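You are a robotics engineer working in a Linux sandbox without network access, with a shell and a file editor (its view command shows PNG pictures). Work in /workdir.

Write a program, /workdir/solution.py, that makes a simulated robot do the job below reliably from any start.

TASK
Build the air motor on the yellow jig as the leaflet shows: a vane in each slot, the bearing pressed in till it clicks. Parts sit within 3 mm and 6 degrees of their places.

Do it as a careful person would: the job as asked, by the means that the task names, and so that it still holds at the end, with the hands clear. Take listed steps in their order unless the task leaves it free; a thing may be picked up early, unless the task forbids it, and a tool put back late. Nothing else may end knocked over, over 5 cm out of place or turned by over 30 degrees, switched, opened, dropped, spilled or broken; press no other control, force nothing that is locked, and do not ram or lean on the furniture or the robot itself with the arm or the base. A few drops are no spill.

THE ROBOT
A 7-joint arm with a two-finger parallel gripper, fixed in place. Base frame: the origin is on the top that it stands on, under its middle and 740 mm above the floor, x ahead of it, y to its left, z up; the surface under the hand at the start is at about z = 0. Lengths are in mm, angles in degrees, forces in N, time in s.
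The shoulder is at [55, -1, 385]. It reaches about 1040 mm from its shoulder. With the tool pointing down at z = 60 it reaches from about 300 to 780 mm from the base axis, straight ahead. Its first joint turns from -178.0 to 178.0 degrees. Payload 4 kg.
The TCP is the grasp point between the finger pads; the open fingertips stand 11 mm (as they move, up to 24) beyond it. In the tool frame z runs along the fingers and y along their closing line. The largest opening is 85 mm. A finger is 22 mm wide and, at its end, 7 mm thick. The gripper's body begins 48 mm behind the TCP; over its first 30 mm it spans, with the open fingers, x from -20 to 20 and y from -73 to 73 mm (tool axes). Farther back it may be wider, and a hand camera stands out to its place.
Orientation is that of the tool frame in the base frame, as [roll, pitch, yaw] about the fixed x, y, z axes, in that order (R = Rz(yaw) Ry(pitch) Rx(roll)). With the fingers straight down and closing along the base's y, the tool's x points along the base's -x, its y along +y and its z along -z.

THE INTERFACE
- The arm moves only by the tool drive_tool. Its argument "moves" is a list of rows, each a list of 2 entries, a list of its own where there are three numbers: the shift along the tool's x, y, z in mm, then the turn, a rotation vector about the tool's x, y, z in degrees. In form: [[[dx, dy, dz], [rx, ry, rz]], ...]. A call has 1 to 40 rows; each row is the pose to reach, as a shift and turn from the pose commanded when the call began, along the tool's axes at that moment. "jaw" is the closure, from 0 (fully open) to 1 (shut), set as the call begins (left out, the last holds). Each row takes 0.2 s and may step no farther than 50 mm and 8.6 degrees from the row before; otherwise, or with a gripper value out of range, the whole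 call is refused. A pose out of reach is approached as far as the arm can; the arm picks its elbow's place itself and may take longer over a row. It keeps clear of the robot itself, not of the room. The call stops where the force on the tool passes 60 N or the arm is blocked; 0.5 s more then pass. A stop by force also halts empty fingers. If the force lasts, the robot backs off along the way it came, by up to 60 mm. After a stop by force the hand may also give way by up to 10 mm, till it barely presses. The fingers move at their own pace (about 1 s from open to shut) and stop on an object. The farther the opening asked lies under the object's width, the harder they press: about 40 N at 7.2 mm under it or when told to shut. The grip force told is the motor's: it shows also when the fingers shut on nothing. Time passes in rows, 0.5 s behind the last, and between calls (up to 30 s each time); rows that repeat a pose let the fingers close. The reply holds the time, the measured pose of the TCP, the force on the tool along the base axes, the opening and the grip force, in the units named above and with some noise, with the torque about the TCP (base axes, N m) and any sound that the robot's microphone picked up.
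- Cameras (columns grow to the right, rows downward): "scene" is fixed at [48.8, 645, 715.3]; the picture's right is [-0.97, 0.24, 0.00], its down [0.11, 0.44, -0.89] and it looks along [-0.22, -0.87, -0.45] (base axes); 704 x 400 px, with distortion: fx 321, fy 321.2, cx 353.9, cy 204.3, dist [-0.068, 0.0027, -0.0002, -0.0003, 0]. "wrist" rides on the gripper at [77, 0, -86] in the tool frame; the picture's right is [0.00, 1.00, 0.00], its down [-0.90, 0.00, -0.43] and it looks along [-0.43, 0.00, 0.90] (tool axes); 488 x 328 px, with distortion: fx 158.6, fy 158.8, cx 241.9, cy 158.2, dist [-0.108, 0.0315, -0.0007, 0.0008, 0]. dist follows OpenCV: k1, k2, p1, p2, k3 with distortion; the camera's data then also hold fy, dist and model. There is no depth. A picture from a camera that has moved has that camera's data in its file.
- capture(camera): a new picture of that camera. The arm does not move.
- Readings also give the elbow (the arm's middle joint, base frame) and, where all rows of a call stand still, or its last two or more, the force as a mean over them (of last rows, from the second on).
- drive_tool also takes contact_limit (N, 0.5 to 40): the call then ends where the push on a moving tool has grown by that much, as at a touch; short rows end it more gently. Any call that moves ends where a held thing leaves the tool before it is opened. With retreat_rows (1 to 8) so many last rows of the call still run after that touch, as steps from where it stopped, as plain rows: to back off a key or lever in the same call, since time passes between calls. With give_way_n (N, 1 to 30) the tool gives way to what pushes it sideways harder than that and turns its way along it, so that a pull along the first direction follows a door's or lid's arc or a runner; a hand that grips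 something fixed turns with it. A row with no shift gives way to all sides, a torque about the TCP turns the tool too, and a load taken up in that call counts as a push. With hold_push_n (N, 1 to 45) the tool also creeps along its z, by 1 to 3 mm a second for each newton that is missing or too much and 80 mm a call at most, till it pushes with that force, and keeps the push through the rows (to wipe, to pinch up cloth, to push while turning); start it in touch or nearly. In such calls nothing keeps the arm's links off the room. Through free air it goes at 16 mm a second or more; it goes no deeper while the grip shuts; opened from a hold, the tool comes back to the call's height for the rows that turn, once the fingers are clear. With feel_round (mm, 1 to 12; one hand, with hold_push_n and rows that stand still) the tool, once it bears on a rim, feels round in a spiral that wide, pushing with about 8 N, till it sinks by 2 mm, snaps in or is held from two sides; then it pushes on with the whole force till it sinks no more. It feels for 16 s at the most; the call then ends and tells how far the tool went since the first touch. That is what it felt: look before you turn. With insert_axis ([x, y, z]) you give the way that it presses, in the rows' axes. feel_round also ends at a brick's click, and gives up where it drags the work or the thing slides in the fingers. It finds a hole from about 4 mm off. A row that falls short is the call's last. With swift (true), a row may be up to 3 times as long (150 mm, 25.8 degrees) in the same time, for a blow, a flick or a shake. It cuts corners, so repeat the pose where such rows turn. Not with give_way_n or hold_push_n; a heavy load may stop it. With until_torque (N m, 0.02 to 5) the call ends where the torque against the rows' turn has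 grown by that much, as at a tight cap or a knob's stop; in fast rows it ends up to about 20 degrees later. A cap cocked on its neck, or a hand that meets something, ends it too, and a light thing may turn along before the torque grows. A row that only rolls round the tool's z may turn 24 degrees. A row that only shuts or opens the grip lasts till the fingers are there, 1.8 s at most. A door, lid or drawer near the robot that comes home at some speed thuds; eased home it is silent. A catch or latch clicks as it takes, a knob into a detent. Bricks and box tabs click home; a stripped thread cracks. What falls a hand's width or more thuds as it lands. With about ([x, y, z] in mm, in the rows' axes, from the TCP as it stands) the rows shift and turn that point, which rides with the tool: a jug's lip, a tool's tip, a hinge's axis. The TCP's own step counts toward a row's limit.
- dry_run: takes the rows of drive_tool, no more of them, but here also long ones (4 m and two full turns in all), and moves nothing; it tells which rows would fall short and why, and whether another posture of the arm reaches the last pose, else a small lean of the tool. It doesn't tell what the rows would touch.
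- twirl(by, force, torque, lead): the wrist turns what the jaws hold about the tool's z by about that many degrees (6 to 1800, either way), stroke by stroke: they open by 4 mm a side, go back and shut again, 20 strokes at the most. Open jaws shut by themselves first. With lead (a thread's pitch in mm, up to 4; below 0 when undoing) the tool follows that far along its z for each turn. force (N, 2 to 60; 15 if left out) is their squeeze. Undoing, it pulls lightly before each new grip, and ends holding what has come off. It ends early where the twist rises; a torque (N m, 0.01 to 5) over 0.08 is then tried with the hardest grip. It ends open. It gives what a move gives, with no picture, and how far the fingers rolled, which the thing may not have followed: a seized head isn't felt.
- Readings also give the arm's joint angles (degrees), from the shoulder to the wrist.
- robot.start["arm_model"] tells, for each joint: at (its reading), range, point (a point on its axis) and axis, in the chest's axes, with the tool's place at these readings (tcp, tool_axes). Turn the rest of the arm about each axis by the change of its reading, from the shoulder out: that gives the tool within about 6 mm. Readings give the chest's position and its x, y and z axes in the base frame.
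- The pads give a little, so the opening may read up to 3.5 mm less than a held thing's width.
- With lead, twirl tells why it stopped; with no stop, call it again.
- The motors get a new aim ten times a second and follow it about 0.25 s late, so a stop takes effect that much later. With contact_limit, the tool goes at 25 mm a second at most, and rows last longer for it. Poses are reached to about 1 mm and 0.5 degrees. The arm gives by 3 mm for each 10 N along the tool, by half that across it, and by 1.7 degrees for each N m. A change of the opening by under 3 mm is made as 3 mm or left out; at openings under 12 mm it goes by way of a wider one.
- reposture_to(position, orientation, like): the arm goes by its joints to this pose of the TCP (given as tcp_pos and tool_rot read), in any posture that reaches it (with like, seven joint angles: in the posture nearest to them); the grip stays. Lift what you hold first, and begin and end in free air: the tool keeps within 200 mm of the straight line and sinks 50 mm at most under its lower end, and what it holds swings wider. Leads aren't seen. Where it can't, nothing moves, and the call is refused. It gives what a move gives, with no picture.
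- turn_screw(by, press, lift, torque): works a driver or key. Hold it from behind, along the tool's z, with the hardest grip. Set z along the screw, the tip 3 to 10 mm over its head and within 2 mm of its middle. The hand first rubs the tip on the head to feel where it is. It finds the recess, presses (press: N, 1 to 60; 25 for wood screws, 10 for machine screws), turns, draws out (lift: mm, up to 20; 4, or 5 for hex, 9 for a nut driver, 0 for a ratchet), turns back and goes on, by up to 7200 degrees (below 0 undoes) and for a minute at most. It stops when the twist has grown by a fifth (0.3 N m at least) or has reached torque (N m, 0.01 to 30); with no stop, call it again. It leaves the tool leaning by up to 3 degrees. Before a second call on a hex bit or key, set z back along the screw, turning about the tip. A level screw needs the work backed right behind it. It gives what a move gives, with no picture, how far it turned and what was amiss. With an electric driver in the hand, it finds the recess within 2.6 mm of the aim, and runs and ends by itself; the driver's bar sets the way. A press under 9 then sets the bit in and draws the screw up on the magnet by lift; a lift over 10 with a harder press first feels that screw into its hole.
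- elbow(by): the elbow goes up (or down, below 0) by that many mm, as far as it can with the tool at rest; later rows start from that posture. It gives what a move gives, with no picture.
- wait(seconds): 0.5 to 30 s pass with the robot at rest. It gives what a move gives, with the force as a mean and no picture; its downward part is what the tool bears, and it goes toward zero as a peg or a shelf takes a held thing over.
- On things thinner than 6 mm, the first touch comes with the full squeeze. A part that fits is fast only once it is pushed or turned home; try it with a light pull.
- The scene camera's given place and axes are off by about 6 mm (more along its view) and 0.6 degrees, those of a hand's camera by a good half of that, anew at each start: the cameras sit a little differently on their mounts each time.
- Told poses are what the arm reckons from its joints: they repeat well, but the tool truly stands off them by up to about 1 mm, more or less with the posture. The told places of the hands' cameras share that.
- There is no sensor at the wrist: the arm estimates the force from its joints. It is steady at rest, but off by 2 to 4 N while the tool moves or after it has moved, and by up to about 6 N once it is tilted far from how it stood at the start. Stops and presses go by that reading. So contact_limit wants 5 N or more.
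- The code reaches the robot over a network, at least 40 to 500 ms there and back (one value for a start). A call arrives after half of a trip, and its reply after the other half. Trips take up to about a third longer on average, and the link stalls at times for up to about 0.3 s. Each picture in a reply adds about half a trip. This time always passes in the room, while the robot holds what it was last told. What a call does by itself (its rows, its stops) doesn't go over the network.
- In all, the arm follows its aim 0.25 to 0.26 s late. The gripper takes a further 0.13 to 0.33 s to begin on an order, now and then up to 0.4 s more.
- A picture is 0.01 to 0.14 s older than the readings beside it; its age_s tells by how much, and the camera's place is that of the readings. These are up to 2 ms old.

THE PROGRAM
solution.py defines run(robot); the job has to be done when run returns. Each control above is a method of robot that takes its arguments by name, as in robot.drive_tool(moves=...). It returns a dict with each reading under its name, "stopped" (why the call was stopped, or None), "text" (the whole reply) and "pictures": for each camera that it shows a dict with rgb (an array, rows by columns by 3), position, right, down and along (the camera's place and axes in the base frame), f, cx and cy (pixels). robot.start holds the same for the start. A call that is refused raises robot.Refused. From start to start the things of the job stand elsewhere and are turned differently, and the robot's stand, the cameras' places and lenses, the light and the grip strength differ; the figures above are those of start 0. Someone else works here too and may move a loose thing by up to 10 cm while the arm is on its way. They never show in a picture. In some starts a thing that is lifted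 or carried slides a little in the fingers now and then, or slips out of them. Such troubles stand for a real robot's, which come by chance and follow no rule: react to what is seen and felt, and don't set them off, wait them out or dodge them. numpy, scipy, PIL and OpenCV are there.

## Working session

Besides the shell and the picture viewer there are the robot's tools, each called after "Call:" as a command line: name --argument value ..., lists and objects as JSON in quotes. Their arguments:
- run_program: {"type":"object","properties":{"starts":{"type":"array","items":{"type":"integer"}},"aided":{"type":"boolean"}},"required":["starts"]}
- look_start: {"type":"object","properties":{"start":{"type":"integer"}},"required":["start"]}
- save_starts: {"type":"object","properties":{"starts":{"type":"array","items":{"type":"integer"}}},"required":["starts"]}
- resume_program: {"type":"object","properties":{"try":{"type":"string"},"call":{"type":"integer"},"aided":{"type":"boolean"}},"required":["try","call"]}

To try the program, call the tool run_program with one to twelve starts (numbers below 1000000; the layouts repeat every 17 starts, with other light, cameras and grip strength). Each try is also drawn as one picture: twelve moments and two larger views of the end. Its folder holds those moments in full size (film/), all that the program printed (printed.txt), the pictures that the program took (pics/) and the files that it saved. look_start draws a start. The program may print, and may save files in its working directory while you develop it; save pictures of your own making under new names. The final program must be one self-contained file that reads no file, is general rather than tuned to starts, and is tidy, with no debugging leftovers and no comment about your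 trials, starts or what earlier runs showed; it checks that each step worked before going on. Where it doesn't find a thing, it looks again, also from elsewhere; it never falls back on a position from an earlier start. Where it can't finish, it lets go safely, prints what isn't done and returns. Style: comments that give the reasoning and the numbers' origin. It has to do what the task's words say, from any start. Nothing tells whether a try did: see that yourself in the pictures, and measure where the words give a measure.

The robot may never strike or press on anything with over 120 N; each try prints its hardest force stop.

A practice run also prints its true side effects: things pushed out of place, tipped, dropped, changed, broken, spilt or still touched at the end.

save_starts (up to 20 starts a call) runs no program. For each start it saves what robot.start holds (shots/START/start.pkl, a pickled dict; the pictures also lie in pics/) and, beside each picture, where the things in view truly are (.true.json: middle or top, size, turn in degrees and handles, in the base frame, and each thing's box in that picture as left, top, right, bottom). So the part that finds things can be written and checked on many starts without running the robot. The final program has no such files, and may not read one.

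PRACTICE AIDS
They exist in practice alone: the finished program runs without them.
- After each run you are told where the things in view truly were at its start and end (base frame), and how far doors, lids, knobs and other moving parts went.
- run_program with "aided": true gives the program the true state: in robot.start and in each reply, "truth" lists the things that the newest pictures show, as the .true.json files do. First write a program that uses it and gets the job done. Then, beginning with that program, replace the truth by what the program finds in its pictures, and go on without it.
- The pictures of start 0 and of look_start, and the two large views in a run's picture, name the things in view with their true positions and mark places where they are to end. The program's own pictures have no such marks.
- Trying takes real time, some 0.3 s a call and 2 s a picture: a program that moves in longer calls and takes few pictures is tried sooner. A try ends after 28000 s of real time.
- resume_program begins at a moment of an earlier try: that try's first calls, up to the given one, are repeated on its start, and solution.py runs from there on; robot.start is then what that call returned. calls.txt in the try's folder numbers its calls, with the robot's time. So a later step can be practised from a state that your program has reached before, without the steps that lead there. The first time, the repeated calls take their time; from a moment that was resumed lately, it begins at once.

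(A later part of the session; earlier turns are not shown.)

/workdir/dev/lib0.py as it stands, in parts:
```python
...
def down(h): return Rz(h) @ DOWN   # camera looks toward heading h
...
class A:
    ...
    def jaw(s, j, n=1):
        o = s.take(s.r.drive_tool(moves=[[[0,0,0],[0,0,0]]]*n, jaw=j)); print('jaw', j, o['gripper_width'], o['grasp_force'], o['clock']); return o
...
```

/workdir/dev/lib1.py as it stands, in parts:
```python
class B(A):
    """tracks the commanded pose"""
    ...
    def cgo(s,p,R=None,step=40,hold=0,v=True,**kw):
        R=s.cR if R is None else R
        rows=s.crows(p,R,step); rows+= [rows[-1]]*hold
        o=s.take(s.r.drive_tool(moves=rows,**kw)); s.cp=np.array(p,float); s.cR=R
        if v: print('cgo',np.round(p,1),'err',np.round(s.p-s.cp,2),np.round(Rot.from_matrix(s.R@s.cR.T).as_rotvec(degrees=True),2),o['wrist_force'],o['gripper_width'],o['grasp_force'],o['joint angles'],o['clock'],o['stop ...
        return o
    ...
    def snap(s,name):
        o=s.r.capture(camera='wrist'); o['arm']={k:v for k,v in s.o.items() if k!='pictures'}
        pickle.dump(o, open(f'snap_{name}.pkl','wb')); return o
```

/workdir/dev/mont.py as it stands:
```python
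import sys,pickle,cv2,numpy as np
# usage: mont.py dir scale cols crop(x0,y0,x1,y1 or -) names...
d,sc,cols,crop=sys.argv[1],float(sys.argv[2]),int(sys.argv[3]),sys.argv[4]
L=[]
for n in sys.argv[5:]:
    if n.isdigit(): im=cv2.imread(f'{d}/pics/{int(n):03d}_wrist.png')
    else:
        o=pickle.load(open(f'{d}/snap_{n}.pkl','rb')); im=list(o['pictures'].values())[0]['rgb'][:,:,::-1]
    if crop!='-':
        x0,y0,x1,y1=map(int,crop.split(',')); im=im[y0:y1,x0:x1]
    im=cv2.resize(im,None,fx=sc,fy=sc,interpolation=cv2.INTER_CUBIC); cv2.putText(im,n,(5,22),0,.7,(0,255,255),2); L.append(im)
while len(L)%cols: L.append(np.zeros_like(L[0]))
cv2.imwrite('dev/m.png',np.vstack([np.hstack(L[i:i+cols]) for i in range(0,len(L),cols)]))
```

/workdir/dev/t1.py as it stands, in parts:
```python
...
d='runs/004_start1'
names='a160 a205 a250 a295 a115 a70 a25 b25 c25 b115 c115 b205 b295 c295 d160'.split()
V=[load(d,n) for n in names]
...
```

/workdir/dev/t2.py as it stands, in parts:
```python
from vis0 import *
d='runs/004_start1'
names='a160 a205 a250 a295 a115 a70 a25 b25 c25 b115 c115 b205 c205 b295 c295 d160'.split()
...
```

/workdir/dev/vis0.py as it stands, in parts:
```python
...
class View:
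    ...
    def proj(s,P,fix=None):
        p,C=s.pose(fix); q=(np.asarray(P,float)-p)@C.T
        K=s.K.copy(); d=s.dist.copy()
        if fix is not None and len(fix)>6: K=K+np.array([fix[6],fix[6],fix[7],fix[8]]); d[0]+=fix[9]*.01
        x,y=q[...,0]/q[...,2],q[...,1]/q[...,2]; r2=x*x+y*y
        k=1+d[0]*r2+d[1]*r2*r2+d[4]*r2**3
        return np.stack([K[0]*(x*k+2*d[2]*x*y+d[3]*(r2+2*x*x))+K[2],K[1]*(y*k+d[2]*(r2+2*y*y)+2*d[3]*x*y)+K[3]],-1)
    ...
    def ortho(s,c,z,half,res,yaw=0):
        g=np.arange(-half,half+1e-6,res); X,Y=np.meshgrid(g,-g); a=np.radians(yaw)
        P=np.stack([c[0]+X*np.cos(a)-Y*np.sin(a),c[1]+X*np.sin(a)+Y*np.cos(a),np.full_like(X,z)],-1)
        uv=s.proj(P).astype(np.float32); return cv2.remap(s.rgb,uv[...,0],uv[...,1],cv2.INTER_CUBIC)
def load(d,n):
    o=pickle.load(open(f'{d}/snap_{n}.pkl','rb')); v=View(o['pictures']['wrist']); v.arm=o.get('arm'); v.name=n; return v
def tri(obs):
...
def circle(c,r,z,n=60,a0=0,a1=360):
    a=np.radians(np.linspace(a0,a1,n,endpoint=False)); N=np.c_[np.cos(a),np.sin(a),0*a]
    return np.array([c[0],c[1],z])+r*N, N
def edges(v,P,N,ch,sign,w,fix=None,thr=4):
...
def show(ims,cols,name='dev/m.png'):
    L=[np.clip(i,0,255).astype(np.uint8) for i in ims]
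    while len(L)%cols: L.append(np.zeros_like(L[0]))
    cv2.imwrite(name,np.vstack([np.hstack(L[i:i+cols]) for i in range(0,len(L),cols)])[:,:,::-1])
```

View /workdir/dev/m.png

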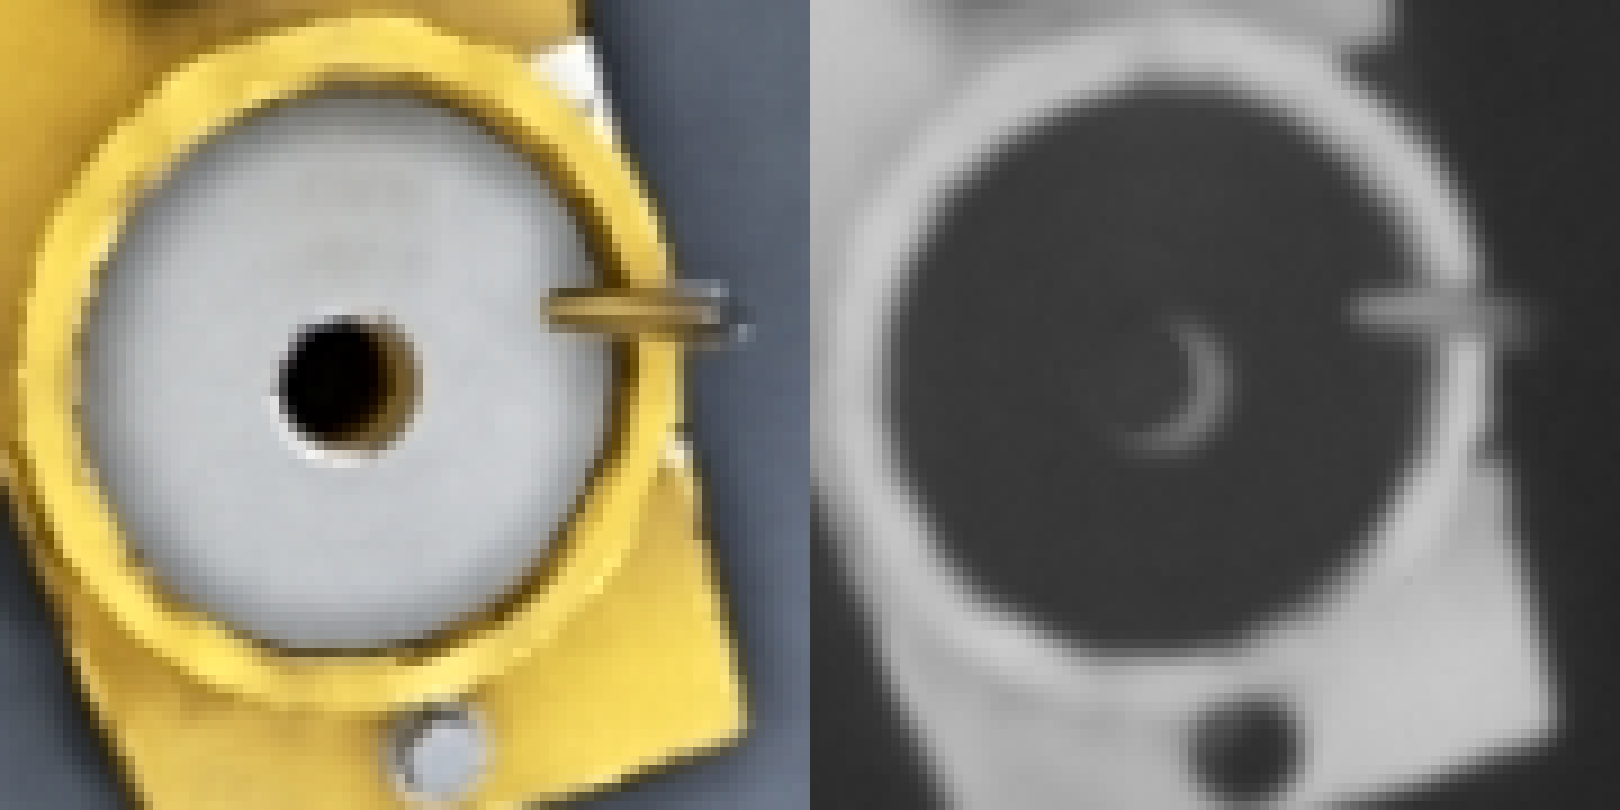

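```bash
cd /workdir && cat > dev/t3.py <<'E'
from vis0 import *
import sys
d='runs/004_start1'
names='a160 a205 a250 a295 a115 a70 a25 b25 c25 b115 c115 b205 b295 c295 d160'.split()
V=[load(d,n) for n in names]
CAMR = np.array([[0,1.,0],[-.9023,0,-.431],[-.431,0,.9023]])
if 'tcp' in sys.argv:
    for v in V: v.p0=v.arm['tcp_pos']+v.C0.T@CAMR@[77,0,-86.4]
# x y yaw a b zr ro ri zp rh
def model(g,v,fix):
    x,y,yaw,a,b,zr,ro,ri,zp,rh=g; c=np.array([x,y,0]); out=[]
    u=np.array([np.cos(np.radians(yaw)),np.sin(np.radians(yaw)),0]); w=np.cross([0,0,1],u)
    cam=v.p0
    for N,T,h,l in((u,w,a,b),(-u,w,a,b),(w,u,b,a),(-w,u,b,a)):
        P=c+N*h+T*np.linspace(-.9,.9,24)[:,None]*l+[0,0,8]; NN=np.tile(N,(24,1))
        out.append((P,NN,'yellow',-1,'base'))
    P,N=circle(c,ri,zr); out.append((P,N,'yellow',1,'rin'))
    P,N=circle(c,ri,zp); out.append((P,N,'yellow',1,'pl'))
    P,N=circle(c,ro,zr); out.append((P,N,'grey',-1,'rout'))
    P,N=circle(c,rh,zp,24); out.append((P,N,'b',1,'hole'))
    return out
def visible(g,v,P,N,kind):
    cam=v.p0; to=cam-P; facing=(to*N).sum(1)/to[:,2]
    if kind=='base':
        ok=facing<0.02
        for z in (20,30,g[5]):
            Q=P+to*((z-8)/to[:,2])[:,None]; ok&=np.hypot(*(Q[:,:2]-g[:2]).T)>g[6]+3
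    elif kind=='rin': ok=facing>0.05
    elif kind=='pl': ok=facing<-0.05
    elif kind=='rout': ok=facing<-0.0
    else: ok=np.ones(len(P),bool)
    uv=v.proj(P); ok&=(uv[:,1]<172)|((abs(uv[:,0]-243)<52)&(uv[:,1]<240))
    return ok
g=np.array([452.6,-182.1,-45,62,42,48,33,28,45,6.5]); fix=np.zeros(10)
R=V[0].C0; fix[:3]=R@[0,0,8.]
for it,w in enumerate((6,4,3,2,1.5,1.5,1.5)):
    View.fix=fix
    obs=[]
    for v in V:
        o=[]
        for P,N,ch,sg,kind in model(g,v,fix):
            q,n,ok=edges(v,P,N,ch,sg,w,fix); ok&=visible(g,v,P,N,kind); o.append((q,n,ok))
        obs.append(o)
    def res(x,split=False):
        r=[]
        for v,o in zip(V,obs):
            M=model(x[:10],v,None); uv=v.proj(np.vstack([m[0] for m in M]),x[10:]); k=0; rr=[]
            for (q,n,ok) in o:
                rr.append((((uv[k:k+len(q)]-q)*n).sum(1))[ok]); k+=len(q)
            r.append(rr)
        if split: return r
        return np.concatenate([np.concatenate(a) for a in r]+[x[16:]*(0.01 if 'K' in sys.argv else 100)])
    s=least_squares(res,np.r_[g,fix],loss='cauchy',f_scale=.3 if w<3 else 1); g,fix=s.x[:10],s.x[10:]
    print(np.round(g,2),np.round(fix,2),np.round(np.median(abs(s.fun))*1.48,3),len(s.fun))
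print('tool frame',CAMR.T@fix[:3])
for v,r in zip(V,res(s.x,True)): print(v.name,[f'{np.median(a):.2f}/{len(a)}' if len(a) else '' for a in r])
View.fix=fix
pickle.dump(fix,open('dev/fix1.pkl','wb'))
show([v.ortho(g[:2],g[8],40,.17,g[2]) for v in V[:12]],4)
E
python3 dev/t3.py tcp | sed -n 7,8p;python3 dev/t3.py K | sed -n 7,8p; python3 dev/t3.py
```

```text
[ 452.43 -183.87  -44.94   65.48   42.42   49.13   32.97   27.86   45.4
    7.01] [ 5.37  3.63 -7.21  0.21 -0.33 -0.04  0.   -0.   -0.   -0.  ] 0.311 2638
[ 452.74 -184.94  -45.02   65.5    42.41   48.9    33.     27.93   45.28
    6.98] [ 5.12  2.75 -7.47 -0.26 -0.04 -0.11  0.25 -0.99 -1.93  0.56] 0.32 2643
[ 452.78 -184.74  -44.91   65.22   42.38   48.46   32.62   27.42   45.49
    5.4 ] [ 4.56  3.02 -7.16  0.32 -0.46 -0.05  0.   -0.   -0.   -0.  ] 0.552 2179
[ 452.69 -184.97  -44.98   65.58   42.45   49.24   33.     28.03   45.26
    6.84] [ 5.3   3.24 -7.64  0.29 -0.33 -0.09  0.   -0.   -0.   -0.  ] 0.351 2656
[ 452.69 -184.97  -44.98   65.57   42.45   49.18   33.     28.02   45.27
    6.86] [ 5.35  3.21 -7.63  0.29 -0.32 -0.08  0.   -0.   -0.   -0.  ] 0.346 2653
[ 452.75 -184.95  -44.97   65.54   42.41   49.17   32.96   27.98   45.2
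    6.99] [ 5.3   3.15 -7.51  0.31 -0.34 -0.08  0.   -0.   -0.   -0.  ] 0.326 2641
[ 452.75 -184.95  -44.97   65.54   42.42   49.15   32.97   27.98   45.2
    7.  ] [ 5.3   3.14 -7.51  0.31 -0.34 -0.08  0.   -0.   -0.   -0.  ] 0.321 2627
[ 452.75 -184.95  -44.97   65.54   42.42   49.15   32.97   27.98   45.2
    7.  ] [ 5.3   3.14 -7.51  0.31 -0.34 -0.08  0.   -0.   -0.   -0.  ] 0.321 2628
[ 452.75 -184.95  -44.97   65.54   42.42   49.15   32.97   27.98   45.2
    7.  ] [ 5.3   3.14 -7.51  0.31 -0.34 -0.08  0.   -0.   -0.   -0.  ] 0.321 2628
tool frame [ 0.40303511  5.30313851 -8.1339433 ]
a160 ['', '-0.01/17', '', '0.14/10', '0.06/23', '-0.67/33', '0.12/32', '-0.01/24']
a205 ['0.00/24', '0.01/24', '', '-0.13/8', '0.02/23', '-0.58/33', '-0.16/36', '-0.03/24']
a250 ['0.00/24', '-0.06/24', '', '-0.01/7', '-0.17/23', '-0.51/34', '-0.15/36', '-0.07/24']
a295 ['-0.24/24', '0.39/24', '', '0.22/10', '-0.07/22', '-0.29/33', '-0.08/32', '-0.04/24']
a115 ['', '0.19/15', '-0.10/15', '-0.10/17', '0.09/22', '-0.31/31', '0.06/31', '0.28/24']
a70 ['-0.12/24', '0.11/24', '0.12/10', '', '0.06/19', '-0.16/36', '0.04/40', '0.09/24']
a25 ['0.17/24', '-0.13/24', '0.22/10', '', '0.33/17', '0.12/37', '-0.07/42', '0.50/24']
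b25 ['-0.03/24', '-0.26/24', '-0.12/24', '0.29/14', '', '0.27/59', '-0.04/58', '0.05/21']
c25 ['-0.15/23', '0.08/24', '0.07/6', '', '0.02/24', '-0.19/34', '-0.08/36', '-0.26/24']
b115 ['0.14/24', '0.15/24', '0.06/24', '-0.01/13', '', '0.15/50', '0.05/56', '0.21/24']
c115 ['', '-0.15/3', '-0.04/13', '-0.04/23', '-0.26/25', '-0.37/32', '-0.13/30', '0.15/24']
b205 ['-0.16/24', '0.01/24', '-0.16/24', '-0.02/12', '', '0.22/46', '-0.05/57', '0.09/22']
b295 ['0.21/24', '-0.05/24', '0.10/24', '-0.11/12', '', '0.21/51', '0.21/59', '0.26/24']
c295 ['0.00/8', '', '', '0.11/7', '-0.23/24', '-0.39/30', '-0.08/31', '0.21/24']
d160 ['', '0.06/24', '', '0.14/14', '-0.15/21', '0.11/33', '0.22/35', '0.08/24']
```

View /workdir/dev/m.png

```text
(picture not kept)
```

```bash
cd /workdir && cat > dev/t4.py <<'E'
from vis0 import *
import json
ims=[]
for s,cam in ((8,'wrist'),(3,'wrist'),(2,'scene'),(10,'scene')):
    o=pickle.load(open(f'shots/{s}/start.pkl','rb')); v=View(o['pictures'][cam])
    im=v.ortho([0,0],100,300,1.3).copy()
    for k in range(-300,301,100):
        a=int((k+300)/1.3); im[a:a+1,:,1]+=60; im[:,a:a+1,1]+=60
    ims.append(im*1.5)
show(ims,4)
for s in range(17):
    T={}
    for cam in('scene','wrist'):
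        for t in json.load(open(f'shots/{s}/pics/000_{cam}.true.json'))['things']:
            T.setdefault(t['name'],set()).add(round(np.hypot(t['centre'][0]-60,t['centre'][1])))
    print(s,{k[:8]:(min(v),max(v)) if len(v)>1 else min(v) for k,v in T.items() if k not in('leaflet',)})
E
python3 dev/t4.py
```

```text
0 {'slotted ': 623, 'motor cy': 481, 'end plat': 504, 'rotor be': 683}
1 {'slotted ': 433, 'motor cy': 426, 'fibre va': (610, 784), 'end plat': 683, 'rotor be': 510, 'rotor bl': 294}
2 {'slotted ': 315, 'motor cy': 279, 'fibre va': (549, 689), 'end plat': 440, 'rotor be': 477, 'vane rac': 601}
3 {'slotted ': 253, 'motor cy': 392, 'fibre va': (651, 819), 'end plat': 467, 'rotor be': 347, 'rotor bl': 287, 'vane rac': 734}
4 {'slotted ': 356, 'motor cy': 378, 'fibre va': (515, 670), 'end plat': 421, 'rotor be': 636, 'rotor bl': 331}
5 {'slotted ': 396, 'motor cy': 431, 'fibre va': (614, 785), 'end plat': 486, 'rotor be': 658, 'rotor bl': 302}
6 {'slotted ': 485, 'motor cy': 462, 'fibre va': (443, 623), 'end plat': 312, 'rotor be': 525, 'vane rac': 534}
7 {'slotted ': 496, 'motor cy': 308, 'end plat': 518, 'rotor be': 585, 'vane rac': 719, 'rotor bl': 302}
8 {'slotted ': 239, 'motor cy': 175, 'fibre va': (484, 663), 'end plat': 386, 'rotor be': 358, 'vane rac': 573}
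9 {'slotted ': 599, 'motor cy': 358, 'fibre va': (615, 775), 'end plat': 459, 'rotor be': 707}
10 {'slotted ': 312, 'motor cy': 378, 'fibre va': (402, 568), 'end plat': 526, 'rotor be': 704, 'vane rac': 484, 'rotor bl': 260}
11 {'slotted ': 428, 'motor cy': 255, 'fibre va': (530, 674), 'end plat': 753, 'rotor be': 620, 'rotor bl': 215, 'vane rac': 620}
12 {'slotted ': 594, 'motor cy': 308, 'fibre va': (595, 774), 'end plat': 529, 'rotor be': 533, 'vane rac': 684}
13 {'slotted ': 246, 'motor cy': 293, 'fibre va': (493, 564), 'end plat': 665, 'rotor be': 751, 'vane rac': 582, 'rotor bl': 331}
14 {'slotted ': 550, 'motor cy': 419, 'end plat': 837, 'rotor be': 722, 'vane rac': 521}
15 {'slotted ': 460, 'motor cy': 419, 'fibre va': (453, 562), 'end plat': 808, 'rotor be': 387, 'vane rac': 543}
16 {'slotted ': 427, 'motor cy': 337, 'fibre va': (605, 783), 'end plat': 590, 'rotor be': 677, 'rotor bl': 364}
```

View /workdir/dev/m.png

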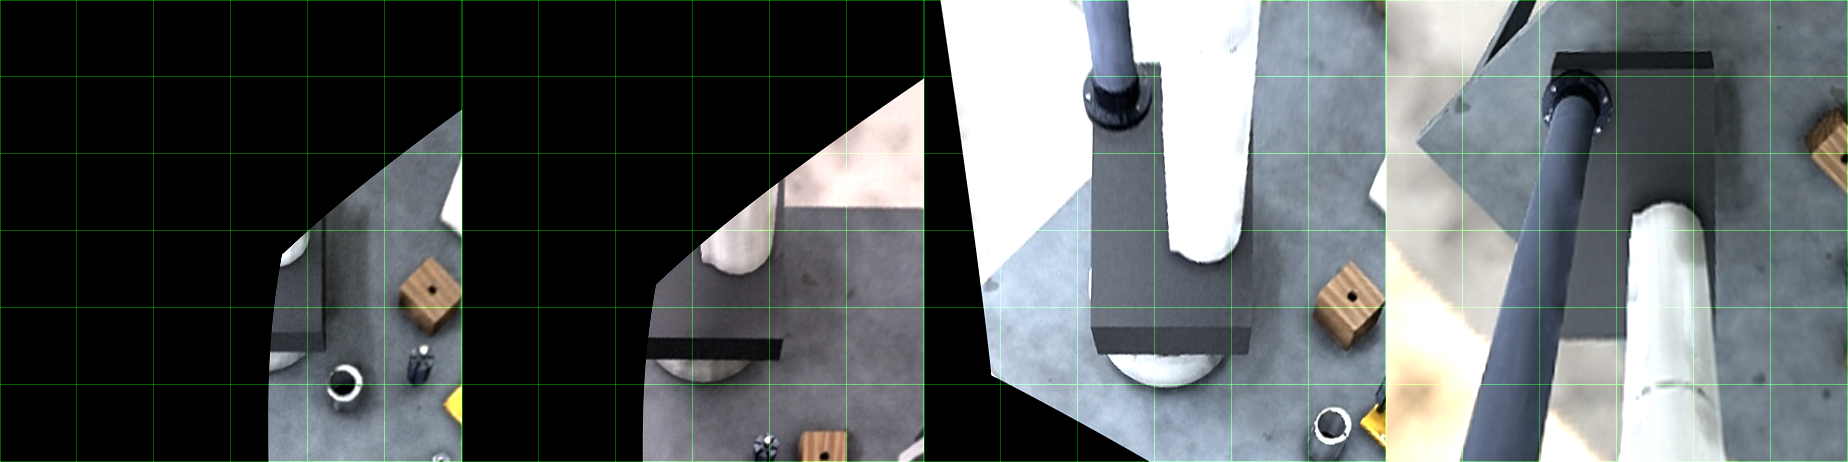

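```bash
cd /workdir && cat dev/lib0.py dev/lib1.py > solution.py; cat >> solution.py <<'E'
def U(h): return np.array([np.cos(np.radians(h)),np.sin(np.radians(h)),0])
def run(robot):
    a = B(robot)
    J=np.array([452.5,-183.8,0.])
    a.cgo(J+[0,0,260],down(-100))
    a.cgo(J+[0,0,130],down(180))
    P=J+[0,0,130]
    print('cycle')
    for k in range(3):
        a.cgo(P+[0,0,20],hold=1); a.cgo(P,hold=1)
    for k in range(2):
        a.cgo(P+[5,0,0],hold=1); a.cgo(P,hold=1);a.cgo(P+[-5,0,0],hold=1); a.cgo(P,hold=1)
    print('steps')
    for k in range(8): a.cgo(a.cp-[0,0,1.5])
    print('contact')
    for k in range(3): a.cgo(a.cp-[0,0,3],contact_limit=6)
    a.cgo(P)
    def around(name,c,z,hs):
        c=np.array([c[0],c[1],0.])
        a.cgo([a.cp[0],a.cp[1],130],v=False)
        a.cgo(c+[0,0,130],down(hs[0][0]),v=False)
        for i,(h,off,dz) in enumerate(hs):
            a.cgo(c+U(h)*off+[0,0,z+dz],down(h),hold=1,v=False); a.snap(f'{name}{i}')
    around('R',(381,-291),92,[(180,70,0),(180,0,0),(180,-60,0),(270,70,0),(270,0,0),(270,-70,0)])
    around('E',(542,-484),32,[(240,70,0),(240,0,0),(150,70,0),(150,0,0),(150,-40,0),(60,0,0)])
    around('V',(634,-364),60,[(73,70,0),(73,0,0),(163,70,0),(163,0,0),(253,0,0),(253,-50,0)])
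    around('B',(483,-285),30,[(120,0,20),(120,-30,20),(200,0,50),(290,70,20)])
    around('C',(483,52),54,[(270,70,0),(270,0,0),(180,70,0),(180,0,0),(180,-40,0),(120,0,0)])
    a.cgo([483,52,130],v=False)
    a.cgo(J+[0,0,200],down(160))
    for j in (0,.3,.5,.7,.85,.9,.95,1):
        a.jaw(j); a.snap(f'G{int(j*100)}')
E
```

```text
(no output)
```

Call:
run_program --starts '[1]'

```text
start 1: the program ran to its end; ended at 110 s after 112 calls; force stops 0; side effects: none; picture: runs/005_start1/film.png
truly, at the start (base frame, mm): slotted rotor middle [381.0, -291.0, 38.0], turned -26.0 degrees; motor cylinder middle [483.0, 52.0, 19.0], turned -14.0 degrees; fibre vane middle [565.0, -343.0, 25.0], turned 73.0 degrees; fibre vane middle [599.0, -354.0, 25.0], turned 73.0 degrees; fibre vane middle [634.0, -364.0, 25.0], turned 73.0 degrees; fibre vane middle [668.0, -374.0, 25.0], turned 73.0 degrees; fibre vane middle [703.0, -384.0, 25.0], turned 73.0 degrees; fibre vane middle [737.0, -395.0, 25.0], turned 73.0 degrees; end plate middle [542.0, -484.0, 8.0], turned 125.0 degrees; rotor bearing middle [483.0, -285.0, 4.0], turned -175.0 degrees; leaflet middle [755.0, 3.0, 133.0], turned -45.0 degrees; rotor block middle [354.0, 0.0, 15.0], turned -45.0 degrees
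truly, at the end (base frame, mm): slotted rotor middle [381.0, -291.0, 38.0], turned -26.0 degrees; motor cylinder middle [483.0, 52.0, 19.0], turned -14.0 degrees; fibre vane middle [565.0, -343.0, 25.0], turned 73.0 degrees; fibre vane middle [599.0, -354.0, 25.0], turned 73.0 degrees; end plate middle [542.0, -484.0, 8.0], turned 125.0 degrees; rotor bearing middle [483.0, -285.0, 4.0], turned -175.0 degrees; rotor block middle [354.0, 0.0, 15.0], turned -45.0 degrees; vane rack middle [651.0, -369.0, 10.0], turned -17.0 degrees; leaflet middle [755.0, 3.0, 133.0], turned -45.0 degrees
0.2  0.   0.4] [-0.   0.1  0.1] [0.2, -0.1, -1.7] 85.3 0.1 [-37.0, 41.5, -17.4, 108.2, 21.1, 33.4, 6.0] 17.3 None
cgo [ 447.5 -183.8  130. ] err [-0.3 -0.1  0.3] [-0.   0.1  0.1] [0.2, 0.0, -1.0] 85.3 0.1 [-37.3, 41.2, -17.3, 109.1, 21.2, 32.9, 6.1] 18.2 None
cgo [ 452.5 -183.8  130. ] err [-0.3  0.2  0.2] [-0.   0.1  0.1] [-0.4, -0.5, -0.8] 85.3 0.1 [-37.0, 41.5, -17.3, 108.2, 21.1, 33.4, 6.0] 19.2 None
steps
cgo [ 452.5 -183.8  128.5] err [-0.1  0.1  0.7] [-0.   0.1  0.1] [0.3, -0.9, -0.1] 85.3 0.1 [-36.9, 41.7, -17.2, 108.2, 21.2, 33.3, 6.0] 19.9 None
cgo [ 452.5 -183.8  127. ] err [-0.1  0.3 -0.3] [-0.   0.1  0.1] [0.0, -0.7, -0.2] 85.3 0.0 [-36.8, 41.9, -17.1, 108.3, 21.2, 33.0, 5.9] 20.7 None
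cgo [ 452.5 -183.8  125.5] err [0.1 0.2 0.3] [-0.   0.1  0.1] [0.0, -0.7, 0.1] 85.3 0.1 [-36.7, 42.0, -17.0, 108.3, 21.3, 32.8, 5.9] 21.4 None
cgo [ 452.5 -183.8  124. ] err [-0.1  0.2  0.7] [-0.   0.1  0.1] [0.4, -0.4, -0.1] 85.3 0.2 [-36.7, 42.2, -16.9, 108.4, 21.4, 32.6, 5.8] 22.2 None
cgo [ 452.5 -183.8  122.5] err [ 0.2  0.2 -0.3] [-0.   0.1  0.1] [0.9, -0.3, -0.1] 85.3 0.1 [-36.6, 42.5, -16.7, 108.4, 21.5, 32.3, 5.7] 22.9 None
cgo [ 452.5 -183.8  121. ] err [0.1 0.2 0. ] [-0.   0.1  0.1] [1.1, -0.1, 0.5] 85.3 0.0 [-36.5, 42.6, -16.7, 108.4, 21.5, 32.1, 5.7] 23.7 None
cgo [ 452.5 -183.8  119.5] err [0.  0.3 0.5] [-0.   0.1  0.1] [1.8, -0.3, 0.5] 85.3 0.1 [-36.4, 42.7, -16.6, 108.4, 21.6, 32.0, 5.6] 24.4 None
cgo [ 452.5 -183.8  118. ] err [ 0.   0.3 -0.3] [-0.   0.1  0.1] [1.1, -0.3, 0.8] 85.3 0.1 [-36.3, 43.0, -16.4, 108.5, 21.7, 31.7, 5.5] 25.2 None
contact
cgo [ 452.5 -183.8  115. ] err [ 0.3 -0.1  0.1] [-0.   0.1  0.1] [0.2, -0.1, 0.3] 85.3 0.0 [-36.2, 43.3, -16.2, 108.4, 21.8, 31.3, 5.5] 25.9 None
cgo [ 452.5 -183.8  112. ] err [ 0.4  0.  -0.3] [-0.   0.1  0.1] [0.6, 0.0, 0.6] 85.3 0.0 [-36.1, 43.7, -16.0, 108.5, 21.9, 30.9, 5.3] 26.7 None
cgo [ 452.5 -183.8  109. ] err [ 0.5  0.  -0.3] [-0.   0.1  0.1] [0.5, -0.1, 0.7] 85.3 0.0 [-35.9, 44.0, -15.8, 108.6, 22.1, 30.4, 5.2] 27.4 None
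cgo [ 452.5 -183.8  130. ] err [-0.7  0.2  0.1] [-0.1 -0.   0.1] [0.2, 0.2, -1.3] 85.3 0.1 [-36.8, 41.4, -17.1, 108.4, 21.0, 33.2, 6.1] 28.2 None
cgo [ 452.5 -183.8  200. ] err [-0.3 -0.3  0.7] [ 0.21 -0.29  0.1 ] [0.4, -0.3, -1.2] 85.3 0.0 [-43.3, 34.8, -26.2, 105.3, 20.7, 44.4, -13.6] 99.4 None
jaw 0 85.3 0.1 100.1
jaw 0.3 59.2 0.0 101.6
jaw 0.5 42.4 0.1 102.8
jaw 0.7 25.2 0.0 104.2
jaw 0.85 12.4 0.1 105.4
jaw 0.9 8.4 0.0 106.8
jaw 0.95 4.4 0.1 108.4
jaw 1 0.0 35.4 109.4
```

```bash
cd /workdir && head -17 runs/005_start1/printed.txt | cut -c1-70; sed -i 's/^def load(d,n):/CAMR = np.array([[0,1.,0],[-.9023,0,-.431],[-.431,0,.9023]])\ndef load(d,n):/; s/v.name=n; return v/v.name=n\n    if v.arm: v.p0=v.arm["tcp_pos"]+v.C0.T@CAMR@[77,0,-86.4]\n    return v/' dev/vis0.py; sed -i "s#pickle.dump(fix,open('dev/fix1.pkl','wb'))#pickle.dump(fix,open('dev/fix1.pkl','wb'))#" dev/t3.py; python3 dev/t3.py tcp | sed -n 15,16p; cat > dev/t5.py <<'E'
from vis0 import *
View.fix=pickle.load(open('dev/fix1.pkl','rb'))[:6]
d='runs/005_start1'
def g(im,k=1.): 
    im=255*(np.clip(im,0,255)/255)**k
    n=im.shape[0]//2; im=im.copy()
    for t in range(-30,31,5):
        im[n+int(t*7.5),:(12 if t%10==0 else 6)]=(0,255,0); im[:(12 if t%10==0 else 6),n+int(t*7.5)]=(0,255,0)
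    return im
L=[g(load(d,f'R{i}').ortho((381,-291),62,31,1/7.5),.55) for i in (0,3,1,2)]
L+=[g(load(d,f'E{i}').ortho((542,-484),8,31,1/7.5),.8) for i in (0,2,1,4)]
L+=[g(load(d,f'C{i}').ortho((483,52),38,31,1/7.5),.8) for i in (0,2,1,4)]
show(L,4)
E
python3 dev/t5.py
```

```text
cgo [ 452.5 -183.8  260. ] err [-0.1 -0.6  0.2] [-0.08  0.12 -0.2 ] [0
cgo [ 452.5 -183.8  130. ] err [0.2 0.  0.1] [-0.2  0.  -0.2] [0.9, 0.
cycle
cgo [ 452.5 -183.8  150. ] err [-1.  -0.3  0.7] [-0.   0.1  0.1] [0.5,
cgo [ 452.5 -183.8  130. ] err [-0.3 -0.1 -0.1] [-0.   0.1  0.1] [0.3,
cgo [ 452.5 -183.8  150. ] err [-0.5  0.2  0.1] [0.  0.1 0. ] [0.5, 0.
cgo [ 452.5 -183.8  130. ] err [-0.1 -0.1  0.1] [-0.   0.1  0.1] [0.6,
cgo [ 452.5 -183.8  150. ] err [-1.  -0.2  0. ] [-0.   0.1  0.1] [0.3,
cgo [ 452.5 -183.8  130. ] err [-0.3  0.2 -0.1] [-0.   0.1  0.1] [-0.8
cgo [ 457.5 -183.8  130. ] err [-0.5 -0.1 -0.3] [-0.   0.1  0.1] [-1.3
cgo [ 452.5 -183.8  130. ] err [-0.2  0.   0.1] [-0.   0.1  0.1] [0.2,
cgo [ 447.5 -183.8  130. ] err [-0.3 -0.3 -0.5] [-0.   0.1  0.1] [-0.1
cgo [ 452.5 -183.8  130. ] err [ 0.  -0.1 -0.3] [-0.   0.1  0.1] [-1.1
cgo [ 457.5 -183.8  130. ] err [-0.2 -0.3 -0.2] [-0.   0.1  0.1] [-0.8
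cgo [ 452.5 -183.8  130. ] err [-0.2  0.   0.4] [-0.   0.1  0.1] [0.2,
cgo [ 447.5 -183.8  130. ] err [-0.3 -0.1  0.3] [-0.   0.1  0.1] [0.2,
cgo [ 452.5 -183.8  130. ] err [-0.3  0.2  0.2] [-0.   0.1  0.1] [-0.4
tool frame [-0.17144582  5.37188649 -8.05970808]
a160 ['', '-0.09/17', '', '0.10/10', '0.15/23', '-0.77/32', '0.08/32', '0.03/24']
```

View /workdir/dev/m.png

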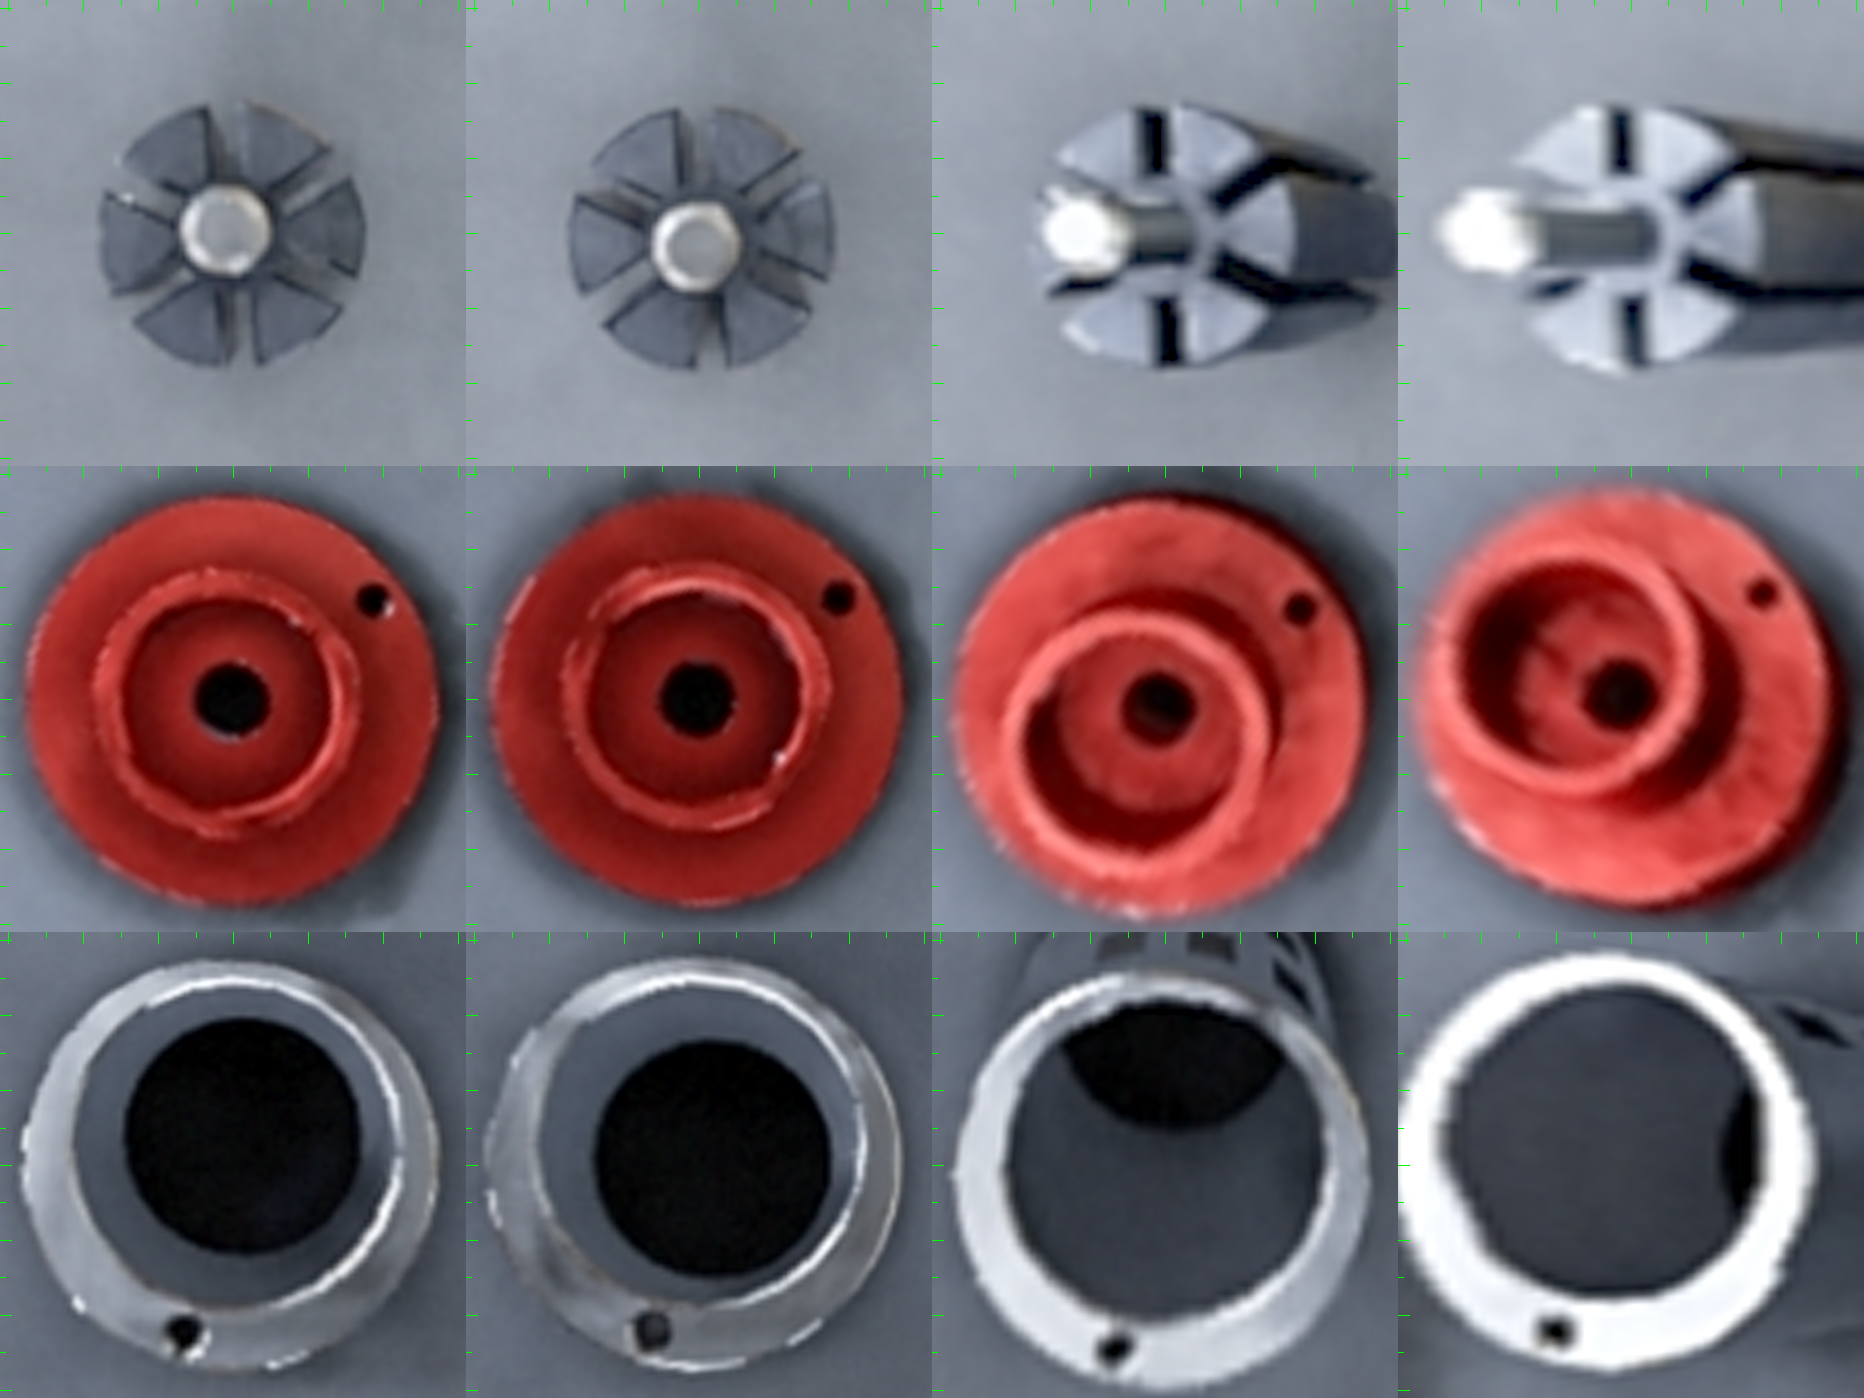

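```bash
cd /workdir && python3 dev/mont.py runs/005_start1 2.5 4 150,60,340,250 V0 V1 V2 V3 B0 B3 R2 G85 G50 G70 G95 G100
```

```text
(no output)
```

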